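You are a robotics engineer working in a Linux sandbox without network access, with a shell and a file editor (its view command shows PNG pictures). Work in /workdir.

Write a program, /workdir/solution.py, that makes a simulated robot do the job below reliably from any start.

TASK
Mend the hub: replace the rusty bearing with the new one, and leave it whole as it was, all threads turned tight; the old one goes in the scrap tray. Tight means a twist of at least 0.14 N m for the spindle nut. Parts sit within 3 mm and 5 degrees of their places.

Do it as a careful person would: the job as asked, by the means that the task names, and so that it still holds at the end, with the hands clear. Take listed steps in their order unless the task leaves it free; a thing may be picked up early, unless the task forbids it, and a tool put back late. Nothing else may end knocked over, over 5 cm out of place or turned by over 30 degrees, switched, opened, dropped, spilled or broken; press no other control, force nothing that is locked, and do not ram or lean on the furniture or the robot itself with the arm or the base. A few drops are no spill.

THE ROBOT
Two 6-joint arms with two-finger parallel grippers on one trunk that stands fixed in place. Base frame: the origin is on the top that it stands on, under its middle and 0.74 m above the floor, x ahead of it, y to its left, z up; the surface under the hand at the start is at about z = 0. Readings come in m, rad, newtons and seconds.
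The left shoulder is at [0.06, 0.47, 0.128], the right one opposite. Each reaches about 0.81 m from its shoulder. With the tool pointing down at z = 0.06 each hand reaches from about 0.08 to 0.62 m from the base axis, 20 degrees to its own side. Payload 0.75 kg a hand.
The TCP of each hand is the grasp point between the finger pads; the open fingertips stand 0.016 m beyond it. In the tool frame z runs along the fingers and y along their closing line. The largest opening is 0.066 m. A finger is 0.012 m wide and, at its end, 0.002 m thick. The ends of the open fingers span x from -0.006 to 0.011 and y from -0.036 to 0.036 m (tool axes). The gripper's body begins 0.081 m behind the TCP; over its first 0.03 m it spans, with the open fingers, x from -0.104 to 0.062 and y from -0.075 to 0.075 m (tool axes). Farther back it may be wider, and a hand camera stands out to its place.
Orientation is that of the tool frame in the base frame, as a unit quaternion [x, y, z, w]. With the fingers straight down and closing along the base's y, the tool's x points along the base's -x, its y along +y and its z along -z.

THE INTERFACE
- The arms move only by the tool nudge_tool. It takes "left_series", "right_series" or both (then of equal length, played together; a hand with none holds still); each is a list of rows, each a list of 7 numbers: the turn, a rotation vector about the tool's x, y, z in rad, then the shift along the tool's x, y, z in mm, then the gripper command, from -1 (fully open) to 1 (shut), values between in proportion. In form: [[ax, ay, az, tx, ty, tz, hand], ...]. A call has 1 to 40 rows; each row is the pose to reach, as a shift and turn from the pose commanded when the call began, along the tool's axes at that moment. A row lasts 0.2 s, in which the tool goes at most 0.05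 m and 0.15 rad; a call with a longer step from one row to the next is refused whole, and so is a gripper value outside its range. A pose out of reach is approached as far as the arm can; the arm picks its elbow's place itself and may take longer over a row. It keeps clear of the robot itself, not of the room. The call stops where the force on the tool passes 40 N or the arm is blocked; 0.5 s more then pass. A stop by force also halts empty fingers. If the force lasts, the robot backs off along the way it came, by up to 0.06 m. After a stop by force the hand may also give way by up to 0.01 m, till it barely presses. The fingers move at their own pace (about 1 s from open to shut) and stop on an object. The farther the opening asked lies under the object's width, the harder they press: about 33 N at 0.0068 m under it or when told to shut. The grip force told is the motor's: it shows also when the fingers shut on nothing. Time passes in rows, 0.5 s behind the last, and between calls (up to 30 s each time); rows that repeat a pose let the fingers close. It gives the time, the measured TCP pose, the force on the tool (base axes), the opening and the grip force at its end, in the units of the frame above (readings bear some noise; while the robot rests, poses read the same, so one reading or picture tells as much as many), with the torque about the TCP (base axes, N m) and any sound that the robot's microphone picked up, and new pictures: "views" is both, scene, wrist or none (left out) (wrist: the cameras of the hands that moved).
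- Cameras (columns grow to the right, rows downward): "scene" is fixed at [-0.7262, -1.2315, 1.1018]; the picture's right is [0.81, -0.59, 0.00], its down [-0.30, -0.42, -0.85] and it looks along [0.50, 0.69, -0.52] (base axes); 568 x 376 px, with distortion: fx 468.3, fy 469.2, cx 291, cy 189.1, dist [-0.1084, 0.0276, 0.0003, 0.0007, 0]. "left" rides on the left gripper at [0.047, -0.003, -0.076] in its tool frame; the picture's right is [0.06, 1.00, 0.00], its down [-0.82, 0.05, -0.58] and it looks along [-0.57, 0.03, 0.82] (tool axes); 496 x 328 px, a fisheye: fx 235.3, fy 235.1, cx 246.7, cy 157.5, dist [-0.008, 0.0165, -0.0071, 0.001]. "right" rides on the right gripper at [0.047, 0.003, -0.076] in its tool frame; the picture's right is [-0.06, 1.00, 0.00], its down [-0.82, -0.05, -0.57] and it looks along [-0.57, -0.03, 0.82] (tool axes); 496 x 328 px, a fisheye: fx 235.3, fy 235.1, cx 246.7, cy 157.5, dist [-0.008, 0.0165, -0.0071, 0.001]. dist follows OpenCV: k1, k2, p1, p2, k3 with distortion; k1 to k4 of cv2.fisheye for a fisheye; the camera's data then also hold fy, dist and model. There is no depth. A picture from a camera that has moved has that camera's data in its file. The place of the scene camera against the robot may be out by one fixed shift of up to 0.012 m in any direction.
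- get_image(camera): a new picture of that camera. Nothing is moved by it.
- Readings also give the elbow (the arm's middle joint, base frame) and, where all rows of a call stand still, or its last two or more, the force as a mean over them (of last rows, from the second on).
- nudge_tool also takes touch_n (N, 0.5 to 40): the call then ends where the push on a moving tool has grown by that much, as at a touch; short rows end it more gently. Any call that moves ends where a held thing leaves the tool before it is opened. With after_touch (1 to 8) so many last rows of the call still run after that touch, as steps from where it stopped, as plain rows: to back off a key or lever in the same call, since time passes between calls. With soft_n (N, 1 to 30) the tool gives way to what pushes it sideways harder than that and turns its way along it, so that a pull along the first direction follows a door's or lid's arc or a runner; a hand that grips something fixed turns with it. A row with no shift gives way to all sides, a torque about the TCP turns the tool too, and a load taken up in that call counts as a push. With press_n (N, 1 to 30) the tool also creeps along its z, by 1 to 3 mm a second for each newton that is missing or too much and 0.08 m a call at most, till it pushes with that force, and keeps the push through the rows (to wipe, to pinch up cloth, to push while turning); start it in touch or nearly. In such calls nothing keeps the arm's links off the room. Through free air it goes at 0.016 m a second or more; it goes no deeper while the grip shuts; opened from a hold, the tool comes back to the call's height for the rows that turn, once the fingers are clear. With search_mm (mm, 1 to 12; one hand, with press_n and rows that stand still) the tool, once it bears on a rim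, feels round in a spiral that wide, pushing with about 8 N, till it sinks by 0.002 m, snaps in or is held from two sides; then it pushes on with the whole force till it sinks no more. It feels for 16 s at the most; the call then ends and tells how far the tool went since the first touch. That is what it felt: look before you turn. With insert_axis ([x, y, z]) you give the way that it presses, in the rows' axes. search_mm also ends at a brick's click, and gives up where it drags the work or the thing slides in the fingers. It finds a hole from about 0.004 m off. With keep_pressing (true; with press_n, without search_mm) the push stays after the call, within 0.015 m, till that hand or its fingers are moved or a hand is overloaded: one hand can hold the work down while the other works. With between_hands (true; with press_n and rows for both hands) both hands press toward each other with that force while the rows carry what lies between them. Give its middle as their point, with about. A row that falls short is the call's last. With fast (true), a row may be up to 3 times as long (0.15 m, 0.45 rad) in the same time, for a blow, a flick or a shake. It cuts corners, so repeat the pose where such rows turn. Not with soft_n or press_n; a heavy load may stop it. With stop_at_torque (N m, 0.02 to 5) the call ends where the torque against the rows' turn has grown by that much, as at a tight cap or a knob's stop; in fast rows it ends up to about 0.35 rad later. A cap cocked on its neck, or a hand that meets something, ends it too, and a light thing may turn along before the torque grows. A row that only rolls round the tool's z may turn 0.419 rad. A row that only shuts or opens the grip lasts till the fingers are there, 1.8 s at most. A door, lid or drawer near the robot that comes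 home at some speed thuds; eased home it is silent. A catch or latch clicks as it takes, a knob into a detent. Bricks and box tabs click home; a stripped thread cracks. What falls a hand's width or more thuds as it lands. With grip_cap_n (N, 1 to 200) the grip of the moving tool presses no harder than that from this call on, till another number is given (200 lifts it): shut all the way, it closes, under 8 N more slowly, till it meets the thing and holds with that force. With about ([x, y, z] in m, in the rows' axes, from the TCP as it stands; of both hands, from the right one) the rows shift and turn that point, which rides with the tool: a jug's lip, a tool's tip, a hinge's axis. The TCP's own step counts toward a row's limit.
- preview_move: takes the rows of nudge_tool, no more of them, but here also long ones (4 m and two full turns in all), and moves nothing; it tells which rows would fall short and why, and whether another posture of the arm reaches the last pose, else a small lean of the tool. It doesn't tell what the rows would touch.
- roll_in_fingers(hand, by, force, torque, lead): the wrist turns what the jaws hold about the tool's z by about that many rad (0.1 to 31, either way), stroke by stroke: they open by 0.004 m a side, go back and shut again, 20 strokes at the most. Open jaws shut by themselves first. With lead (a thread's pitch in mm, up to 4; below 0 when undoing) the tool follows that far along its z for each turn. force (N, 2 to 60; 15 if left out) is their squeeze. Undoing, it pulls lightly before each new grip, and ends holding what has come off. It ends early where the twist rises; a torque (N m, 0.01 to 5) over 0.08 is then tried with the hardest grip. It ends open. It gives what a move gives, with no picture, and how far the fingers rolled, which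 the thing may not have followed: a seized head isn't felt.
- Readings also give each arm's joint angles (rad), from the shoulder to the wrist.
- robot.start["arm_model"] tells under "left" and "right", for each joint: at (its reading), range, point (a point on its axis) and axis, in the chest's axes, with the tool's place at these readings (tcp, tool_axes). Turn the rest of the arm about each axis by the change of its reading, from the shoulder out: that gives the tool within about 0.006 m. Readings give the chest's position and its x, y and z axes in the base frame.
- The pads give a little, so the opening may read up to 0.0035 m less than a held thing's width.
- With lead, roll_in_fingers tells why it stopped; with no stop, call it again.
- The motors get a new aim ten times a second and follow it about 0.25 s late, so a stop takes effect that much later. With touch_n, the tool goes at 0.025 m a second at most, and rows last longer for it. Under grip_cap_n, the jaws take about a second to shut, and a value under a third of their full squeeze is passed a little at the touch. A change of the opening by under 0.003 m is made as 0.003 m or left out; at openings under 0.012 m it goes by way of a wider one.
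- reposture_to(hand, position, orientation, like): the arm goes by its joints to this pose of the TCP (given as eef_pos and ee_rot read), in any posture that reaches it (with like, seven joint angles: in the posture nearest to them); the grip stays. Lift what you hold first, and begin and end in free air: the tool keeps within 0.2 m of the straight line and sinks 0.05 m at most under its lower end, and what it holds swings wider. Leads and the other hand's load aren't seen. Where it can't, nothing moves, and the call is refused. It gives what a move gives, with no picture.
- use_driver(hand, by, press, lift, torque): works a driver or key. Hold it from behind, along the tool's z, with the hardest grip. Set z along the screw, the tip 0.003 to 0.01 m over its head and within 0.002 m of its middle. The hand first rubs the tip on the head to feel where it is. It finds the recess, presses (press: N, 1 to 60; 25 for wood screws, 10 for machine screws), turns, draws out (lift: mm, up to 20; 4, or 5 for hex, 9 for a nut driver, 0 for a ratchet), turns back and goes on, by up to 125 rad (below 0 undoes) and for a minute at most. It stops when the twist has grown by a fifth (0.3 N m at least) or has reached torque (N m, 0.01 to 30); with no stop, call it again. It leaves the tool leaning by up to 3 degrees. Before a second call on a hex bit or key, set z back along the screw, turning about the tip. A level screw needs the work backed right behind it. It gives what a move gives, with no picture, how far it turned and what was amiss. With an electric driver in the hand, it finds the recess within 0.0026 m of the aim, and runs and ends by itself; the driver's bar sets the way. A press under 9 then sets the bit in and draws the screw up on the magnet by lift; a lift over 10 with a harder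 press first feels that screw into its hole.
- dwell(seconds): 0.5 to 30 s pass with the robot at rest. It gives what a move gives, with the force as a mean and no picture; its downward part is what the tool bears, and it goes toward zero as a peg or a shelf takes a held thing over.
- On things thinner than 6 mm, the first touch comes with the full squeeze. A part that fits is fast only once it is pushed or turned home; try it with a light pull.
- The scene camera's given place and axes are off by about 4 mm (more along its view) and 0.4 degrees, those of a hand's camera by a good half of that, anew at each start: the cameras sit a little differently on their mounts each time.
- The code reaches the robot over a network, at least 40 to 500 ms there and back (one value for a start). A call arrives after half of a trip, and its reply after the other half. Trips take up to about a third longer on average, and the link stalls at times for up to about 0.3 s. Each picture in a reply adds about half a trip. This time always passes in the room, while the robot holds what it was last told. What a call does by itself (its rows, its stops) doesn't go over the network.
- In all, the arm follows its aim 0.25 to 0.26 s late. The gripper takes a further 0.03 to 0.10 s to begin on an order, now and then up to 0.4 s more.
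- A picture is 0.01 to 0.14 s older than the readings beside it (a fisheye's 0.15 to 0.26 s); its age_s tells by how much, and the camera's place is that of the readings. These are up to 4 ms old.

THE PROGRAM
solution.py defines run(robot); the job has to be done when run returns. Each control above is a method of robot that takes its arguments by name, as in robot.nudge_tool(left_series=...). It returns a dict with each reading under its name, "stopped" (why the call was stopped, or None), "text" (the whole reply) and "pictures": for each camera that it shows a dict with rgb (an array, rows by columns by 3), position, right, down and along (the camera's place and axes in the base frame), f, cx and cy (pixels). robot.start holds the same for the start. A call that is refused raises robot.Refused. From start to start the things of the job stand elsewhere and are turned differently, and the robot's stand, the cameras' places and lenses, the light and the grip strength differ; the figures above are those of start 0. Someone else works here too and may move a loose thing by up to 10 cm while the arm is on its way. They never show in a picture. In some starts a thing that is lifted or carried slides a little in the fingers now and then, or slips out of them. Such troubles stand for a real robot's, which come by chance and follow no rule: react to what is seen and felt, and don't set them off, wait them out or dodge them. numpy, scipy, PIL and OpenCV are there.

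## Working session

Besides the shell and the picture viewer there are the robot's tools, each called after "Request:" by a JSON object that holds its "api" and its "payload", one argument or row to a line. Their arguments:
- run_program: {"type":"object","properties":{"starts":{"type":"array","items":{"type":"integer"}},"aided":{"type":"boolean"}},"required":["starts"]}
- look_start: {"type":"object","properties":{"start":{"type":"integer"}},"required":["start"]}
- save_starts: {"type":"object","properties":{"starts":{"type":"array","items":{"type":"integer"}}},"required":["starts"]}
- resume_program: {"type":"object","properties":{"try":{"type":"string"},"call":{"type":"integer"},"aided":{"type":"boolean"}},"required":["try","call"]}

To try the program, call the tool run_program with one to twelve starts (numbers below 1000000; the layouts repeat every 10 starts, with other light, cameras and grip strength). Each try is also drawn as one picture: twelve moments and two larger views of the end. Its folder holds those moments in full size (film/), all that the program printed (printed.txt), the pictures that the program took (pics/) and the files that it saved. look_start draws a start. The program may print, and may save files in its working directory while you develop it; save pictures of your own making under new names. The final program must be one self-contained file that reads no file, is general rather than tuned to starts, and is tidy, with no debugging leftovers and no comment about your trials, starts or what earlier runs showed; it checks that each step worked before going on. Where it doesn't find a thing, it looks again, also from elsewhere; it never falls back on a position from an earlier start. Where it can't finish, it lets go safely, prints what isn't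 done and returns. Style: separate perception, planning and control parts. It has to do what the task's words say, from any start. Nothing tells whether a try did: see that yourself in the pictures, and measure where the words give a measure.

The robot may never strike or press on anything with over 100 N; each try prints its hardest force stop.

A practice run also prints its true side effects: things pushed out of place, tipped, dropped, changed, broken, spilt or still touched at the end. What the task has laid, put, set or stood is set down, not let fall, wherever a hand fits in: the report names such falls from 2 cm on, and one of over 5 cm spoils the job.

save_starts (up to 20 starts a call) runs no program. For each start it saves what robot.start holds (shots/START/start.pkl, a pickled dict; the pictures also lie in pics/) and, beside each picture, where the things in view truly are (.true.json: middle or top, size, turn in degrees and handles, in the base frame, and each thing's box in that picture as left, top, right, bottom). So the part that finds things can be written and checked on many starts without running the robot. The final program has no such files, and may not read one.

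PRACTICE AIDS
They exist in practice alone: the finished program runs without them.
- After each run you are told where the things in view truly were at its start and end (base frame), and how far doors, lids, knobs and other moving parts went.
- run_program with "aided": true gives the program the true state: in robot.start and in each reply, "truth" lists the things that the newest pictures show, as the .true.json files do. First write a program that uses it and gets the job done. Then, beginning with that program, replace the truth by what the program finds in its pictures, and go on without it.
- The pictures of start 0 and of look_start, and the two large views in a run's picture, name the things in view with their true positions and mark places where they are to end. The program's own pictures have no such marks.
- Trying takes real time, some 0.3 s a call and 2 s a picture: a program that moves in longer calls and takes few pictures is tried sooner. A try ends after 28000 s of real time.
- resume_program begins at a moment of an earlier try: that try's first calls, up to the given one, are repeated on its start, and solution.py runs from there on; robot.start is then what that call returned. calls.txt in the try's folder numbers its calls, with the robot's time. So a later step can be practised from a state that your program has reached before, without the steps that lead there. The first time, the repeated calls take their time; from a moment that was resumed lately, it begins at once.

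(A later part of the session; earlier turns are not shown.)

```bash
cd /workdir; cat src/11_hand.py src/13_find.py src/20_plan.py
```

```text
FULL_OPENING = 0.066
WRIST_BEHIND = 0.2
FINGER_REACH = 0.016
FINGER_MIDDLE = 0.0025


def fingertip_shape(opening):
    """The outline of both fingertips in the tool frame."""
    lines = []
    for side in (-1, 1):
        y = side * opening / 2
        lines += [line([0.0076, y, 0.016], [-0.0015, y, 0.016], 8),
                  line([-0.0015, y, 0.014], [-0.0107, y + side * 0.0027, -0.009], 12),
                  line([0.0089, y + side * 0.001, 0.016], [0.0133, y + side * 0.0142, -0.009], 16)]
    return Shape.of(*lines)


def finger_outlines(opening):
    """Closed outlines in the tool frame that cover the fingers in a hand's picture."""
    outline = np.array([[0.008, 0.0, 0.016], [0.017, 0.025, -0.029], [0.024, 0.06, -0.035],
                        [0.0, 0.12, -0.07], [-0.06, 0.008, -0.085], [-0.0107, 0.0027, -0.009],
                        [-0.0015, 0.0, 0.016]]) + [0.0, opening / 2, 0.0]
    return outline, outline * [1, -1, 1]


def calibrate_mount(picture, mount, opening):
    """The camera's true place on the hand, from where it sees the fingertips."""
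    view, shape = View(picture, mount), fingertip_shape(opening)
    origin, spread = Pose(np.zeros(3)), np.r_[[0.003] * 3, [0.0] * 3]
    best = best_of(refine(view, shape, rough, spread, origin) for rough in search(view, shape, origin, 0.008, 0.007))
    return Pose(mount.place - best.place, mount.axes, best.score)


def fit(view, shape, guess, radius, depth, lean=0.01):
    """The best pose of a shape within radius of a guess and within depth of its height."""
    spread = np.r_[[2 * radius] * 2, max(depth, 0.0005) / 2, lean, lean, 0.2]
    turns = [turn(spin * UP) for spin in np.arange(0, shape.period or 0.1, 0.13)]
    if lean > 0.045:
        turns += [turn(lean * heading(k * np.pi / 3)) @ spun for k in range(6) for spun in turns]
    rough = [pose for spun in turns
             for pose in search(view, shape, replace(guess, axes=guess.axes @ spun), radius, depth, 2)]
    fits = []
    for pose in sorted(rough, key=lambda pose: -pose.score)[:4]:
        prior = Pose(guess.place, turn_between(pose.axes[:, 2], guess.axes[:, 2]) @ pose.axes)
        fits.append(refine(view, shape, pose, spread, prior))
    return best_of(fits)


def fit_hub(view, guess, radius, depth, lean=0.03, spin=np.pi / 4, capped=False):
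    """The hub by its rims, or with its cap on by flange and cap; then by its studs as well."""
    rims, tubes = HUB_RINGS, HUB_TUBES
    if capped:
        lift = CAP.seat - HUB.seat
        rims = *HUB_RINGS[:2], *((points + lift * UP, tangents) for points, tangents in CAP_RINGS)
        tubes = [(0.0, 0.026, FLANGE_TOP, 0.072), (0.0, 0.0215, 0.0, 0.028 + lift)]
    whole = Shape.of(*rims, *stud_outlines(), tubes=tubes, period=np.pi / 2)
    pose = fit(view, Shape.of(*rims, tubes=tubes), guess, radius, depth, lean)
    spread = np.r_[[0.004] * 3, lean, lean, 0.1]
    return refine(view, whole, refine(view, whole, best_spin(view, whole, pose, spin), spread), spread)


def fit_part(view, part, guess, radius, depth, lean=0.02):
    """A part near a guess. Only where it stands upright is it tried at every spin."""
    if part is HUB:
        return fit_hub(view, guess, radius, depth)
    return fit(view, part.shape if guess.tilt < 1 else replace(part.shape, period=0.0), guess, radius, depth, lean)


def fit_twice(views, part, guesses, radius, depth):
    """The pose of a part that two views agree on best; its score is that of both."""
    fits = sorted((fit_part(views[0], part, guess, radius, depth, 0.04) for guess in guesses),
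                  key=lambda pose: -pose.score)
    shape = replace(part.shape, period=0.0)
    pairs = [(first, fit(views[1], shape, first, 0.002, 0.002, 0.04)) for first in fits[:12]]
    return best_of(replace(first, score=np.sqrt(first.score * second.score)) for first, second in pairs)


def fit_fixture(view, guess, radius, depth, lean=0.03):
    """The bare fixture: its plate first, then the spindle's tip, which shows how it leans."""
    plate = fit(view, BARE_PLATE, guess, radius, depth, min(lean, 0.04))
    tip = fit(view, SPINDLE_TIP, plate, 0.003 + 0.2 * lean, 0.0)
    leaning = turn_between(plate.axes[:, 2], unit(tip.along(SPINDLE_TOP) - plate.place))
    spread = np.r_[[0.004] * 3, 0.03, 0.03, 0.1]
    return refine(view, FIXTURE, replace(plate, axes=leaning @ plate.axes), spread)


def blobs(mask, least):
    """The cells of each patch of a mask that has some size, the largest first."""
    count, labels, stats, _ = cv2.connectedComponentsWithStats(mask.astype(np.uint8))
    order = sorted(range(1, count), key=lambda k: -stats[k, cv2.CC_STAT_AREA])
    return [np.argwhere(labels == k) for k in order if stats[k, cv2.CC_STAT_AREA] >= least]


def find_capped_hub(view):
    """The hub under the red patch that looks most like it."""
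    red = (view.chroma[..., 0] > 0.55) & (view.chroma[..., 1] < 0.4 * view.chroma[..., 0]) & (view.usable > 0)
    places = [view.on_level(cells.mean(axis=0)[::-1], CAP.seat + 0.025) for cells in blobs(red, 150)[:3]]
    return best_of(fit_hub(view, Pose(at_height(place, HUB.seat)), 0.02, 0.015, 0.04, capped=True) for place in places)


def tint(view):
    """Each pixel's colour against that of the wooden bench top in this picture."""
    woody = (np.abs(view.chroma - [0.24, 0.33]) < [0.14, 0.16]).all(axis=2) & (view.usable > 0)
    return view.chroma - (np.median(view.chroma[woody], axis=0) if woody.sum() > 500 else [0.24, 0.33])


def find_loose(view, part, allowed):
    """Where a part may stand or lie on the bench top."""
    shade = cv2.medianBlur(np.clip(view.bright, 0, 255).astype(np.uint8), 51)
    oddness = np.maximum(np.linalg.norm(tint(view), axis=2) / 0.2,
                         np.abs(np.log((view.bright + 5) / (shade + 5.0))) / 0.5)
    oddness = (np.minimum(oddness, 1) * view.usable).astype(np.float32)
    above = sample(oddness, view.project(GRID + part.height / 2 * UP))
    size = part.radius / CELL
    patch = cv2.GaussianBlur(above, (0, 0), 0.6 * size) - cv2.GaussianBlur(above, (0, 0), 1.8 * size)
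    peaks = np.argwhere((patch >= cv2.dilate(patch, np.ones((7, 7)))) & (patch > 0.08) & allowed)
    peaks = sorted(peaks, key=lambda cell: -patch[tuple(cell)])[:8]
    return [best_of(fit_part(view, part, guess, 0.012, 0.012, 0.01)
                    for tilt in part.rests for guess in part.poses(GRID[tuple(cell)], tilt)[::2]) for cell in peaks]


def find_tray(views):
    """The yellow tray's pose, with the share of its area that was seen as its score."""
    seen = yellow = np.zeros(GRID.shape[:2])
    for view in views:
        pixels = view.project(GRID + TRAY_HEIGHT * 0.8 * UP)
        usable, colour = sample(view.usable, pixels) > 0.99, sample(tint(view), pixels)
        seen, yellow = seen + usable, yellow + usable * (colour[..., 1] > 0.35) * (np.abs(colour[..., 0]) < 0.2)
    patches = blobs(closed(yellow > 0.45 * seen + 0.01, 0.01), 0.15 * TRAY_SIZE.prod() / CELL ** 2)
    if not patches:
        return Pose(np.zeros(3))
    middle, size, angle = cv2.minAreaRect(GRID[tuple(patches[0].T)][:, :2].astype(np.float32))
    yaw = np.radians(angle) + (size[0] < size[1]) * np.pi / 2
    return Pose(np.r_[middle, 0.0], turn(yaw * UP), float(np.prod(size) / TRAY_SIZE.prod()))


def free_wood(views, axis):
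    """The cells that most views show as bare wood; round the hub, which hides them, one is enough."""
    seen = wood = np.zeros(GRID.shape[:2])
    for view in views:
        pixels = view.project(GRID)
        usable, colour = sample(view.usable, pixels) > 0.99, sample(tint(view), pixels)
        seen, wood = seen + usable, wood + usable * (np.abs(colour) < [0.12, 0.16]).all(axis=2)
    free = ~closed(wood <= 0.6 * seen * ~cells_round(axis, ROUND_FIXTURE), 0.01)
    for cells in blobs(~free, 1):
        free[tuple(cells.T)] = len(cells) * CELL ** 2 < 0.003
    return free


def closed(mask, radius):
    size = 2 * round(radius / CELL) + 1
    disc = cv2.getStructuringElement(cv2.MORPH_ELLIPSE, (size, size))
    return cv2.morphologyEx(mask.astype(np.uint8), cv2.MORPH_CLOSE, disc) > 0


def cells_round(place, radius):
    return np.linalg.norm((GRID - place)[..., :2], axis=2) < radius


# ---------------------------------------------------------------- planning

TALL = 0.28
STUD_YAW = 1.4
STUD_LEAN = 0.49
STUD_OPENING = 0.024
PAD = np.array([FINGER_MIDDLE, 0.0, 0.007])
HUB_HIGH = SPINDLE_TOP + 0.016
HUB_LOW = 0.07
LEAN_RANGE = -0.75, 0.6
ROLLS = np.radians(np.arange(-135, 136, 15))
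ASKEW = 0.15


def hand_points(opening):
    """Points in the tool frame that outline the fingers, their rail, the cameras and the wrist."""
    half = [[FINGER_MIDDLE, opening / 2 + 0.003, FINGER_REACH], [0.062, 0.015, -0.07]]
    half += [[x * width, opening / 2 + out, z] for x in (-1, 1) for width, out, z in
             ((0.014, 0.015, -0.01), (0.028, 0.028, -0.045))]
    half += [[x, y, -0.075] for x in (-0.03, 0.0, 0.03) for y in (0.025, 0.05, 0.075)]
    half += [[x, y, z] for x, z in ((-0.104, -0.085), (-0.085, -0.085), (-0.06, -0.1), (-0.104, -0.115))
             for y in (0.0, 0.024)]
    half += [[x, 0.035, z] for x in (-0.035, 0.035) for z in (-0.13, -0.17, -0.21)]
    return np.vstack([half, np.array(half) * [1, -1, 1]])


def grasp_over(foot, tips, yaw):
    """The hand with its fingers down round an axis, their tips at some height over its foot."""
    axes = hand_axes(yaw)
    return Pose(foot + (tips + FINGER_REACH) * UP - FINGER_MIDDLE * axes[:, 0], axes)


def grasp_round(part, pose, yaw, lean):
    """The hand with its fingertips just past the middle of a part."""
    axes = hand_axes(yaw, lean)
    past = part.height / 2 - part.grip + 0.003 * np.sin(pose.tilt)
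    return Pose(part.middle(pose) + axes @ [-FINGER_MIDDLE, 0.0, past - FINGER_REACH], axes)


def steadied(pose):
    """A pose without the small tilt that the camera lends an upright thing."""
    return Pose(pose.place, turn(pose.yaw * UP), pose.score) if pose.tilt < ASKEW else pose


def squared(part, pose, yaw):
    """The nearest yaw at which the jaws meet a part squarely: across its axis, or on its flats."""
    if np.sin(pose.tilt) > ASKEW:
        return yaw + wrap(bearing_of(pose.axes[:, 2]) - yaw, np.pi)
    return yaw + wrap(pose.yaw - np.pi / 2 - yaw, part.shape.period) if part.shape.period else yaw


@dataclass
class Load:
    """A part in the fingers, with its pose in the tool frame."""
    part: Part
    pose: Pose

    @property
    def lean(self):
        """How the hand has to lean for the part to stand upright."""
        return float(np.arctan2(self.pose.axes[0, 2], -self.pose.axes[2, 2]))

    def hand_over(self, place, yaw, tilt=0.0):
        """The hand that holds the part with its lowest point at a place, as upright as it can or at a tilt."""
        axes = hand_axes(yaw, np.clip(self.lean * (abs(self.lean) > 0.05) + tilt, *LEAN_RANGE))
        middle = place + self.part.extent(Pose(place, axes).carry(self.pose).tilt) * UP
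        return Pose(middle - axes @ self.part.middle(self.pose), axes)


def leaning(arm, place):
    """The hand leaning out to its own side, where its camera looks straight down."""
    return Pose(np.asarray(place, float), hand_axes(arm.outward * STUD_YAW, STUD_LEAN))


def stud_grasp(arm, hub, angle):
    """The hand on that stud of a hub which lies nearest to a heading, seen from the left hand."""
    angle = angle + wrap(hub.yaw - angle, np.pi / 2)
    stud = hub.place + arm.outward * STUD_CIRCLE * heading(angle) + HUB.grip * UP
    return leaning(arm, stud - leaning(arm, stud).axes @ PAD)


def posts_of(part, pose):
    """The room that a part takes, as upright posts."""
    if part is not HUB:
        return [(part.middle(pose), part.radius + 0.005, max(part.span(pose)[1], 0.02))]
    studs = [pose.apply(STUD_CIRCLE * heading(k * np.pi / 2)) for k in range(4)]
    return [(place, radius, pose.place[2] + height) for place, radius, height in
            [(pose.place, HUB.radius + 0.003, FLANGE_TOP), (pose.place, 0.03, HUB.height),
             *((stud, 0.009, STUD_TOP) for stud in studs)]]


def tray_cells(tray, margin=0.0):
    return (np.abs((GRID - tray.place) @ tray.axes)[..., :2] < TRAY_SIZE / 2 + margin).all(axis=2)


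def distance_to(cells):
    return CELL * cv2.distanceTransform((~cells).astype(np.uint8), cv2.DIST_L2, 5)


def shortfall(value, wanted):
    return np.maximum(wanted - value, 0.0)


@dataclass
class HubPlan:
    """Where the hub waits, the heading of the stud that the left hand takes, and how awkward that is."""
    spot: np.ndarray
    angle: float
    cost: float


class Bench:
    """What is known of the bench: the spindle's foot, the bare wood, the tray, and where the parts are."""

    def __init__(self):
        self.axis = self.free = self.tray = self.hub_plan = None
        self.places = {}

    def seat(self, part):
        return Pose(self.axis + part.seat * UP)

    def on_bench(self, part):
        return part in self.places and part.span(self.places[part])[0] < 0.02

    def in_tray(self, part):
        offset = self.tray.local(self.places[part]).place
        return self.on_bench(part) and (np.abs(offset[:2]) < TRAY_SIZE / 2 - 0.012).all()

    def threaded(self, part):
        """Whether a part is upright round the spindle."""
        pose = self.places.get(part)
        return pose is not None and pose.tilt < ASKEW and apart(pose.place, self.axis) < 0.005

    def seated(self, part):
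        return self.threaded(part) and abs(self.places[part].place[2] - part.seat) < 0.005

    def top(self):
        """The height of the highest thing on the spindle."""
        return max([SPINDLE_TOP] + [part.span(pose)[1] for part, pose in self.places.items()])

    def planner(self, without=(), posts=()):
        taken = [post for part, pose in self.places.items() if part not in without for post in posts_of(part, pose)]
        return Planner(self.free, self.axis, self.tray, [*taken, *posts])

    def parking(self, arms, part):
        """A spot for a small part that leaves room for the hub."""
        kept = [] if self.on_bench(HUB) else [(self.hub_plan.spot, HUB.radius + 0.01, HUB.height)]
        return self.planner(posts=kept).parking(arms, part)


class Planner:
    """Finds room on the bench for parts and hands. Posts are (place, radius, height)."""

    LEVELS = np.array([0.001, 0.015, 0.036, 0.05, 0.075, 0.101, 0.115, 0.15, TALL + 0.005])

    def __init__(self, free, axis, tray, posts):
        low = cells_round(axis, ROUND_FIXTURE) | tray_cells(tray, 0.03)
        heights = np.where(free, 0.0, np.where(low, 0.013, TALL))
        heights[tray_cells(tray)] = TRAY_HEIGHT
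        heights[tray_cells(tray, -0.012)] = TRAY_FLOOR
        fixed = [(np.zeros(3), 0.04, 2 * TALL), (axis, 0.025, RUSTY.seat), (axis, 0.012, SPINDLE_TOP)]
        for place, radius, height in fixed + posts:
            heights = np.maximum(heights, height * cells_round(place, radius))
        self.axis = axis
        self.distances = np.array([distance_to(heights >= level) - distance_to(heights < level)
                                   for level in self.LEVELS])
        self.spots = GRID[::2, ::2][self.distances[0, ::2, ::2] > 0.025]

    def room(self, points):
        """How far each point is from the nearest thing that stands higher than it."""
        cells = np.round((points - GRID[0, 0])[..., :2] / CELL).astype(int)
        cells = np.clip(cells, 0, np.array(GRID.shape[:2]) - 1)
        level = np.maximum(np.searchsorted(self.LEVELS, points[..., 2] - 0.005) - 1, 0)
        return self.distances[level, cells[..., 0], cells[..., 1]]

    def hand_room(self, pose, opening, shifts=np.zeros((1, 3))):
        return self.room(pose.apply(hand_points(opening)) + shifts[:, None]).min(axis=1)

    def awkwardness(self, arm, hand, opening):
        """How much room a hand lacks, and a little for a wrist that is far from mid roll."""
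        lacks = shortfall(self.room(hand.apply(hand_points(opening))), 0.035)
        roll = abs(wrap(hand_yaw(hand.axes) - arm.chain.facing(hand.place)))
        return lacks.max() + lacks.mean() + 0.003 * roll + 0.1 * shortfall(-roll, -2.6)

    def roomiest(self, arm, place, hand_at, opening):
        """Of the hand's poses over a place at all yaws, the one with the most room."""
        return min((hand_at(arm.chain.facing(place) + roll) for roll in ROLLS),
                   key=lambda hand: self.awkwardness(arm, hand, opening))

    def grasp(self, arm, part, pose, opening, failed):
        """The yaw and lean at which to take a part: along its axis if there is room, and not as it has failed."""
        choices = []
        for roll in ROLLS:
            yaw = squared(part, pose, arm.chain.facing(pose.place) + roll)
            along = np.arctan2(pose.axes[:, 2] @ heading(yaw), pose.axes[2, 2]) * (pose.tilt > ASKEW)
            for lean in (np.clip(along, *LEAN_RANGE), 0.0, -0.35, 0.3, *LEAN_RANGE):
                hand = grasp_round(part, pose, yaw, lean)
                cost = self.awkwardness(arm, hand, opening) + 0.02 * abs(lean - along) + 0.015 * (lean != along)
                cost += sum(0.05 * shortfall(norm(turn_vector(hand.axes @ axes.T)), 0.6) for axes in failed)
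                choices.append((cost, yaw, lean))
        return min(choices)[1:]

    def detour(self, arm, start, end):
        """A pose halfway between two others, set aside if the hand needs room on the way."""
        middle = arm.chain.between(start, end, 2)[0]
        across = heading(bearing_of(end.place - start.place) + np.pi / 2)

        def cost(aside):
            via = middle.shifted(aside * across)
            way = arm.chain.between(start, via, 5) + arm.chain.between(via, end, 5)
            room = [self.hand_room(pose, FULL_OPENING)[0] for pose in way]
            return shortfall(np.array(room), 0.03).sum() + 0.05 * abs(aside)

        return middle.shifted(min((0.0, 0.03, -0.03, 0.06, -0.06), key=cost) * across)

    def parking(self, arms, part):
        """A free spot near the spindle where these arms reach a small part."""
        hands = [grasp_over(np.zeros(3), part.grip, yaw) for yaw in np.arange(-np.pi, np.pi, np.pi / 6)]
        room = np.max([self.hand_room(hand, FULL_OPENING, self.spots) for hand in hands], axis=0)
        lacks = 2 * shortfall(self.room(self.spots), part.radius + 0.03) + shortfall(room, 0.03)
        for arm in arms:
            out = np.linalg.norm((self.spots - arm.chain.shoulder)[:, :2], axis=1)
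            lacks += shortfall(out, 0.2) + shortfall(-out, -0.47 if len(arms) == 1 else -0.53)
        return self.spots[np.argmin(10 * lacks + np.linalg.norm(self.spots - self.axis, axis=1))]

    def hub_parking(self, arms, hub):
        """A free spot that both hands reach with the hub."""
        choices = []
        for angle in np.arange(-4, 5) * np.pi / 2 + hub.yaw:
            if abs(angle - np.pi / 2) > 1.0:
                continue
            lacks = (shortfall(self.room(self.spots), 0.055)
                     + shortfall(self.room(self.spots + 0.022 * UP), HUB.radius + 0.02))
            strain = np.zeros(len(self.spots))
            for arm in arms:
                hand = stud_grasp(arm, replace(hub, place=np.zeros(3)), angle)
                wrist = hand.along(-WRIST_BEHIND) + HUB_LOW * UP
                reach = np.linalg.norm(self.spots + wrist - arm.chain.shoulder, axis=1)
                lacks += shortfall(self.hand_room(hand, STUD_OPENING, self.spots), 0.02) + shortfall(-reach, -0.57)
                strain = np.maximum(strain, reach)
            cost = 30 * lacks + strain + 8 * shortfall(-strain, -0.525) + np.linalg.norm(self.spots - self.axis, axis=1)
            choices.append(HubPlan(self.spots[cost.argmin()], angle, cost.min()))
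        return min(choices, key=lambda plan: plan.cost)
```

```bash
cd /workdir; cat src/30_arm.py src/40_hand.py
```

```text
# ----------------------------------------------------------------- control

JOINTS = [0, 1, 3, 4, 5, 6]


class Trouble(Exception):
    """A step did not work."""


def leans(hand):
    return bool(hand.axes[2, 2] > -0.96)


class Chain:
    """The kinematics of one arm."""

    def __init__(self, model, chest):
        self.zero = np.array(model["at"])[JOINTS]
        self.points = chest.apply(np.array(model["point"])[JOINTS])
        axes = np.array(model["axis"])[JOINTS] @ chest.axes.T
        self.axes = axes / np.linalg.norm(axes, axis=1, keepdims=True)
        self.tool = chest.carry(Pose(np.array(model["tcp"]),
                                     Rotation.from_matrix(np.transpose(model["tool_axes"])).as_matrix()))
        self.shoulder = self.points[1]

    def forward(self, angles):
        """The tool's pose and its Jacobian."""
        link, points, axes = Pose(np.zeros(3)), [], []
        for point, axis, angle in zip(self.points, self.axes, angles - self.zero):
            points.append(link.apply(point))
            axes.append(link.axes @ axis)
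            spin = turn(axis * angle)
            link = link.carry(Pose(point - spin @ point, spin))
        tool = link.carry(self.tool)
        return tool, np.vstack([np.cross(axes, tool.place - points).T, np.transpose(axes)])

    def inverse(self, pose, angles):
        for _ in range(40):
            tool, jacobian = self.forward(angles)
            error = np.r_[pose.place - tool.place, turn_vector(pose.axes @ tool.axes.T)]
            if norm(error) < 1e-6:
                break
            step = np.linalg.solve(jacobian.T @ jacobian + 1e-6 * np.eye(6), jacobian.T @ error)
            angles = angles + step * min(1.0, 0.3 / np.abs(step).max())
        return angles

    def facing(self, place):
        """The heading from the shoulder to a place: there the wrist is at mid roll."""
        return bearing_of(place - self.shoulder)

    def unwound(self, pose):
        facing = self.facing(pose.along(-WRIST_BEHIND))
        return facing + wrap(hand_yaw(pose.axes) - facing)

    def rows_needed(self, start, end, step):
        spin = self.unwound(end) - self.unwound(start)
        lean = norm(turn_vector(end.axes @ (turn(spin * UP) @ start.axes).T))
        return int(np.ceil(max(norm(end.place - start.place) / step, np.hypot(spin, lean) / 0.11, 1)))

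    def between(self, start, end, count):
        """Poses on the straight way from start to end, the wrist rolling within its range."""
        spin = self.unwound(end) - self.unwound(start)
        lean = turn_vector(turn(-spin * UP) @ end.axes @ start.axes.T)
        return [Pose(start.place + t * (end.place - start.place), turn(t * spin * UP) @ turn(t * lean) @ start.axes)
                for t in np.arange(1, count + 1) / count]


class Arm:
    """One arm. Its joints stick within a band round their command, which it leads them by."""

    def __init__(self, robot, side):
        self.robot, self.side = robot, side
        self.outward = 1 if side == "left" else -1
        start = robot.start
        self.chain = Chain(start["arm_model"][side],
                           Pose(np.array(start["chest position"]), np.transpose(start["chest axes"])))
        self.errors = {}
        self.edge = np.full(6, 0.5)
        self.jaw = -1.0
        self.heard = ""
        self.read(start)
        self.anchor()
        picture = start["pictures"][side]
        self.mount = calibrate_mount(picture, self.reading.local(camera_of(picture)), self.opening)

    def read(self, reply):
        self.stopped = reply.get("stopped")
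        self.heard += " ".join(line for line in reply.get("text", "").splitlines() if line.startswith("heard"))
        self.reading = Pose(np.array(reply[self.side + "_eef_pos"], float),
                            Rotation.from_quat(reply[self.side + "_ee_rot"]).as_matrix())
        angles = np.array(reply[self.side + "_joint angles"], float)[JOINTS]
        self.angles = self.chain.inverse(self.reading, angles)
        self.opening = reply[self.side + "_gripper_width"]
        self.force = np.array(reply[self.side + "_contact_force"], float)
        self.torque = np.array(reply[self.side + "_torque"], float)

    def _error(self, pose):
        """What puts a reading right, as learnt with the hand upright or leaning like this."""
        tilt, shift = self.errors.get(leans(pose), self.errors.get(not leans(pose), np.zeros((2, 3))))
        return turn(turn(self.chain.facing(pose.place) * UP) @ tilt), shift

    @property
    def pose(self):
        """Where the hand truly is, as far as that is known."""
        tilt, shift = self._error(self.reading)
        return Pose(self.reading.place + shift, tilt @ self.reading.axes)

    def levelled(self, upright):
        """Where an upright thing stands that the camera saw leaning."""
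        fix = turn_between(upright.axes[:, 2], UP)
        return Pose(self.pose.place + fix @ (upright.place - self.pose.place), fix @ upright.axes, upright.score)

    def calibrate(self, upright, place):
        """Learn the hand's errors from how its camera saw an upright thing at a known place."""
        tilt, shift = self._error(self.reading)
        tilt = turn_vector(turn_between(upright.axes[:, 2], UP) @ tilt)
        shift = shift + place - self.levelled(upright).place
        self.errors[leans(self.reading)] = turn(-self.chain.facing(self.reading.place) * UP) @ tilt, shift
        self.anchor()

    def _led(self, angles):
        """The command that holds the joints at these angles, each at its edge of the band."""
        reach = apart(self.chain.forward(angles)[0].along(-WRIST_BEHIND), self.chain.shoulder)
        width = np.array([2, 8 + 66 * reach, 11, 2.5, 6, 2]) * 1e-3
        middle = np.array([0, -3 - 42 * reach, 3, 8, -4, 0]) * 1e-3
        return self.chain.forward(angles + middle + (self.edge - 0.5) * width)[0]

    def anchor(self):
        """Take the hand to stand free where it is read."""
        self.planned = self.angles
        self.command = self._led(self.angles)
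        self.aim = self.pose

    def ends_of_way(self, goal):
        """The planned pose and the goal, both as they would be read."""
        self.aim = goal
        tilt, shift = self._error(goal)
        return self.chain.forward(self.planned)[0], Pose(goal.place - shift, tilt.T @ goal.axes)

    def commands_along(self, poses):
        commands, angles = [], self.planned
        for pose in poses:
            angles = self.chain.inverse(pose, angles)
            moving = np.abs(angles - self.planned) > 0.0012
            self.edge = np.where(moving, angles > self.planned, self.edge)
            self.planned = np.where(moving, angles, self.planned)
            commands.append(self._led(self.planned))
        return commands

    def rows_for(self, commands):
        steps = [self.command.local(command) for command in commands]
        self.command = commands[-1]
        return [[*turn_vector(step.axes).tolist(), *(1000 * step.place).tolist(), self.jaw] for step in steps]

    def call(self, rows, **options):
        return send({self: rows}, **options)

    def lead(self, goal, step=0.03):
        """Carry the command on to a goal, whether or not the hand has followed so far."""
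        return lead_together({self: goal}, step)

    def move(self, goal, step=0.03):
        self.anchor()
        if not self.lead(goal, step):
            raise Trouble(f"the {self.side} arm was stopped on its way: {self.stopped}")

    def settle(self, goal, within=0.0008, step=0.03):
        """Move till the hand is read at the goal. Stuck joints slip in jumps, so each new try has a run-up."""
        self.move(goal, step)
        for _ in range(4):
            off = goal.local(self.pose)
            if norm(off.place * [1, 1, 0.5]) < within and norm(turn_vector(off.axes)) < 12 * within:
                break
            self.anchor()
            commands, nearer = [], self.chain.between(self.pose, goal, 4)[2 if norm(off.place) < 0.003 else 3]
            for pose in (nearer.shifted(0.012 * UP), nearer):
                ends = self.ends_of_way(pose)
                commands += self.commands_along(self.chain.between(*ends, max(self.chain.rows_needed(*ends, step), 3)))
                commands.append(commands[-1])
            if not play({self: commands[:-1]}):
                raise Trouble(f"the {self.side} arm was stopped: {self.stopped}")
        if norm(self.pose.place - goal.place) > 0.006 + 2 * within:
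            raise Trouble(f"the {self.side} hand does not get to its place")

    def ease(self):
        """Take the strain off a hand that bears on something."""
        ease_together([self])

    def set_jaws(self, opening):
        self.jaw = float(np.clip(1 - 2 * opening / FULL_OPENING, -1, 1))

    def jaws(self, opening):
        self.set_jaws(opening)
        self.call([[0.0] * 6 + [self.jaw]] * 2)

    def lower(self, z, step=0.004):
        """Go straight down to a height; True if the hand comes to bear on something before."""
        return lower_together([self], self.aim.place[2] - z, step)

    def roll(self, angle, pace=0.4, **options):
        """Turn the wrist alone, anticlockwise from above; False if it was stopped."""
        steps = int(np.ceil(abs(angle) / pace))
        for first in range(0, steps, 36):
            count = min(steps - first, 36)
            rows = [[0.0, 0.0, -angle * min(k, count) / steps, 0.0, 0.0, 0.0, self.jaw] for k in range(1, count + 3)]
            if not self.call(rows, **options):
                return False
        self.edge[5] = angle > 0
        self.anchor()
        return True

    def look(self):
        picture = self.robot.get_image(camera=self.side)["pictures"][self.side]
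        view = View(picture, self.pose.carry(self.mount))
        for outline in finger_outlines(self.opening):
            view.hide(self.pose.apply(outline))
        return view


def send(rows, **options):
    """One call with rows for one arm or both; False if it was stopped or refused."""
    arms = list(rows)
    robot = arms[0].robot
    try:
        reply = robot.nudge_tool(**{arm.side + "_series": rows[arm] for arm in arms}, **options)
    except robot.Refused as refusal:
        reply = {**robot.dwell(seconds=0.5), "stopped": str(refusal)}
    for arm in arms:
        arm.read(reply)
        if arm.stopped:
            arm.edge = np.full(6, 0.5)
            arm.anchor()
    return not reply["stopped"]


def play(commands):
    """Send equally long lists of commands to the arms; False if they were stopped."""
    for first in range(0, len(next(iter(commands.values()))), 38):
        rows = {arm: arm.rows_for(poses[first:first + 38]) for arm, poses in commands.items()}
        if not send({arm: series + series[-1:] * 2 for arm, series in rows.items()}):
            return False
    return True


def lead_together(goals, step):
    ways = {arm: arm.ends_of_way(goal) for arm, goal in goals.items()}
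    count = max(arm.chain.rows_needed(*ends, step) for arm, ends in ways.items())
    return play({arm: arm.commands_along(arm.chain.between(*ends, count)) for arm, ends in ways.items()})


def ease_together(arms):
    commands = {}
    for arm in arms:
        arm.edge, arm.planned, arm.aim = np.full(6, 0.5), arm.angles, arm.pose
        commands[arm] = arm.chain.between(arm.command, arm._led(arm.angles), 4)
    play(commands)


def lower_together(arms, depth, step):
    """Go down by a depth in steps; True as soon as the hands lag and the force has grown."""
    least_lag = least_force = np.inf
    for _ in range(int(np.ceil(depth / step))):
        if not lead_together({arm: arm.aim.shifted(-step * UP) for arm in arms}, 0.003):
            return True
        lag = np.mean([arm.pose.place[2] - arm.aim.place[2] for arm in arms])
        force = np.mean([arm.force[2] for arm in arms])
        if force - least_force > 3.5 and lag - least_lag > 0.003 or force > max(least_force + 5.5, 11.5):
            return True
        least_lag, least_force = min(least_lag + 0.0004, lag), min(least_force + 0.5, force)
    return False


class Hand(Arm):
    """An arm at work on the bench, and the small part in its fingers."""

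    def __init__(self, robot, side, bench):
        super().__init__(robot, side)
        self.bench = bench
        self.partner = self.load = None
        self.failed = []

    def over_spindle(self, tips):
        return grasp_over(self.bench.axis, tips, self.chain.facing(self.bench.axis))

    def travel(self, goal, within=0.0008):
        """Up, across above all that stands on the spindle, and down to a goal."""
        start = self.pose
        if apart(goal.place, start.place) > 0.04 or norm(turn_vector(goal.axes @ start.axes.T)) > 0.3:
            if self.partner.pose.place[2] < 0.28:
                stand_by(self.partner)
            hang = max(FINGER_REACH, start.place[2] - self.load_height() if self.load else 0.0)
            start, end = (Pose(at_height(pose.place, max(pose.place[2], self.bench.top() + hang + 0.018)), pose.axes)
                          for pose in (start, goal))
            for pose in (start, self.bench.planner().detour(self, start, end), end):
                self.move(pose)
                self.check_hold()
        self.settle(goal, within)
        self.check_hold()

    def holds(self):
        return self.load is not None and self.opening > self.load.part.width - 0.006

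    def check_hold(self):
        if self.load and not self.holds():
            raise Trouble(f"the {self.load.part.name} slipped from the fingers")

    def load_height(self):
        return self.load.part.span(self.pose.carry(self.load.pose))[0]

    def grip(self, part, pose):
        self.jaws(0.0)
        if not -0.003 < self.opening - part.width < max(0.005, 2 * part.radius - part.width + 0.002):
            raise Trouble(f"the fingers do not find the {part.name}")
        held = self.pose.local(steadied(pose))
        self.load, self.heard = Load(part, held.shifted(part.middle(held) * [0, -1, 0])), ""

    def gauge(self):
        """Look how the part lies in the fingers, in which it may have slid or tipped."""
        self.check_hold()
        view, part, guess = self.look(), self.load.part, self.pose.carry(self.load.pose)
        shape = replace(part.shape, period=0.0)
        seen = fit(view, shape, guess, 0.004, 0.003, 0.02)
        if seen.score < SEEN:
            middle, spins = part.middle(guess), [turn(a * self.pose.axes[:, 1]) for a in np.arange(-0.8, 0.9, 0.2)]
            tipped = [Pose(middle + spin @ (guess.place - middle), spin @ guess.axes) for spin in spins]
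            fits = [fit(view, shape, pose, 0.007, 0.009, 0.03) for pose in tipped]
            seen = best_of(pose for pose in fits if self.between_pads(part, pose))
        if seen.score > SEEN:
            self.load.pose = self.pose.local(seen)

    def between_pads(self, part, pose):
        _, y, z = part.middle(self.pose.local(pose))
        return abs(y) < 0.002 and z < FINGER_REACH + part.extent(pose.tilt)

    def reach_seat(self, part):
        """Bring the open fingers round a part that sits in its place on the spindle."""
        if part is WASHER:
            self.set_jaws(2 * part.radius + 0.003)
            self.travel(self.over_spindle(HUB.seat + HUB.height + 0.006))
            self.lower(part.seat + FINGER_REACH - 0.008, 0.003)
            self.ease()
        else:
            self.set_jaws(FULL_OPENING)
            self.travel(self.over_spindle(part.seat + part.height + 0.006))
            self.settle(self.over_spindle(part.seat + part.grip), step=0.01)
        return self.bench.seat(part)

    def reach_for(self, part):
        """Bring the open fingers round a loose part, looking at it twice on the way."""
        pose, opening = self.bench.places[part], min(2 * part.radius + 0.018, FULL_OPENING)
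        yaw, lean = self.bench.planner(without=[part]).grasp(self, part, pose, opening, self.failed)
        self.failed.append(hand_axes(yaw, lean))
        self.set_jaws(FULL_OPENING)
        for above, radius in ((0.045, 0.025 if self.bench.on_bench(part) else 0.008), (0.01, 0.005)):
            rise = 2 * part.extent(pose.tilt) - part.grip + above
            self.travel(grasp_round(part, pose, yaw, lean).shifted(rise * UP), 0.002)
            pose = fit_part(self.look(), part, steadied(pose), radius, 0.003 + 0.4 * radius)
            if pose.score < SEEN:
                raise Trouble(f"the {part.name} is not where it was")
            yaw = squared(part, pose, yaw)
            self.set_jaws(opening)
        goal = grasp_round(part, steadied(pose), yaw, lean)
        if part is not WASHER or pose.tilt > ASKEW:
            self.settle(goal, step=0.01)
            return pose
        self.settle(goal.shifted(0.008 * UP), step=0.01)
        if self.lower(goal.place[2] - 0.012, 0.003):
            self.ease()
            return Pose(at_height(pose.place, self.pose.place[2] - FINGER_REACH))
        self.settle(goal, step=0.01)
        return pose

    def take(self, part):
        """Grip a part where it is, and draw it up and off."""
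        if part is NUT and self.bench.threaded(NUT):
            unscrew(self)
        else:
            self.grip(part, self.reach_seat(part) if self.bench.seated(part) else self.reach_for(part))
        self.draw_up()
        self.failed = []

    def comes_free(self):
        """Pull lightly on what the hand holds; True if it follows."""
        start = self.pose.place[2]
        for _ in range(5):
            self.lead(self.aim.shifted(0.004 * UP), 0.004)
            if self.pose.place[2] > start + 0.003:
                return True
            if self.force[2] < -19:
                break
        self.ease()
        return False

    def draw_up(self):
        """Lift the load straight up; on the spindle, by small steps till it gives and then past the tip."""
        part, start, rise = self.load.part, self.pose, 0.02
        if apart(start.place, self.bench.axis) < 0.03:
            self.anchor()
            while self.pose.place[2] < start.place[2] + 0.012:
                if not self.lead(self.aim.shifted(0.004 * UP), 0.004) or self.aim.place[2] > start.place[2] + 0.06:
                    raise Trouble(f"the {part.name} does not come up")
                self.check_hold()
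            rise = max(SPINDLE_TOP + 0.01 - self.load_height(), 0.0)
        self.move(Pose(at_height(start.place, self.pose.place[2] + rise), start.axes), 0.008)
        self.gauge()
        self.bench.places.pop(part, None)

    def let_go(self, spare=0.016):
        part = self.load.part
        self.ease()
        self.bench.places[part] = steadied(self.pose.carry(self.load.pose))
        self.load = None
        self.jaws(self.opening + spare)
        self.move(self.pose.shifted((max(part.height, part.width) - part.grip + 0.012) * UP), 0.01)

    def set_down(self, spot):
        part = self.load.part
        goal = self.bench.planner().roomiest(self, spot, lambda yaw: self.load.hand_over(spot, yaw), self.opening + 0.016)
        self.travel(goal.shifted(0.018 * UP), 0.002)
        borne = self.lower(goal.place[2] - 0.022)
        self.check_hold()
        if not borne or self.load_height() > spot[2] + 0.011:
            self.bench.free &= ~cells_round(spot, 0.02)
            raise Trouble(f"the {part.name} does not come to stand")
        self.let_go()
        self.bench.places[part] = part.lying(self.bench.places[part])

    def park(self, *others):
        """Set the load down where this hand and others can take it."""
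        self.set_down(self.bench.parking([self, *others], self.load.part))

    def bring_over(self, height, yaw=None):
        """Hold the load over the spindle with its foot at a height."""
        foot = self.bench.axis + height * UP
        yaw = self.chain.facing(foot) if yaw is None else yaw
        self.travel(self.load.hand_over(foot, yaw), 0.002)
        self.gauge()
        self.settle(self.load.hand_over(foot, yaw), 0.0006)

    def slide_down(self, height):
        """Lower the load along the spindle till its foot is at a height, feeling past what catches it."""
        part = self.load.part
        for _ in range(3):
            self.lower(self.aim.place[2] - (self.load_height() - height) - 0.012, 0.003)
            self.check_hold()
            if self.load_height() > height + 0.003 and part is not WASHER:
                down = self.reading.axes.T @ -UP
                self.call([[0.0] * 6 + [self.jaw]] * 3, press_n=8, search_mm=3, insert_axis=down.tolist())
                self.anchor()
            if self.load_height() < height + 0.003:
                return
        raise Trouble(f"the {part.name} does not go down the spindle")

    def clear(self):
        """Leave the work. What the fingers still hold is parked if it comes free; True if it was."""
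        self.ease()
        if self.holds() and self.comes_free():
            self.draw_up()
            self.park()
            return True
        self.load = None
        if self.jaw > 0 and self.opening > 0.004:
            self.jaws(self.opening + 0.006)
        if self.pose.place[2] < 0.17:
            self.move(Pose(at_height(self.pose.place, 0.17), self.pose.axes), 0.01)
        return False

    def give_up(self):
        """Lower a load till something bears it, and open."""
        if self.holds():
            self.ease()
            self.lower(0.0)
            self.let_go(0.008)


def stand_by(*hands):
    """Up and out to the side, where a hand is in nobody's way."""
    for hand in hands:
        hand.anchor()
    low = {hand: Pose(at_height(hand.pose.place, 0.2), hand.pose.axes) for hand in hands if hand.pose.place[2] < 0.19}
    if low:
        lead_together(low, 0.03)
    for hand in hands:
        if not hand.load:
            hand.set_jaws(FULL_OPENING)
    lead_together({hand: leaning(hand, [0.2, hand.outward * 0.33, 0.32]) for hand in hands}, 0.03)
```

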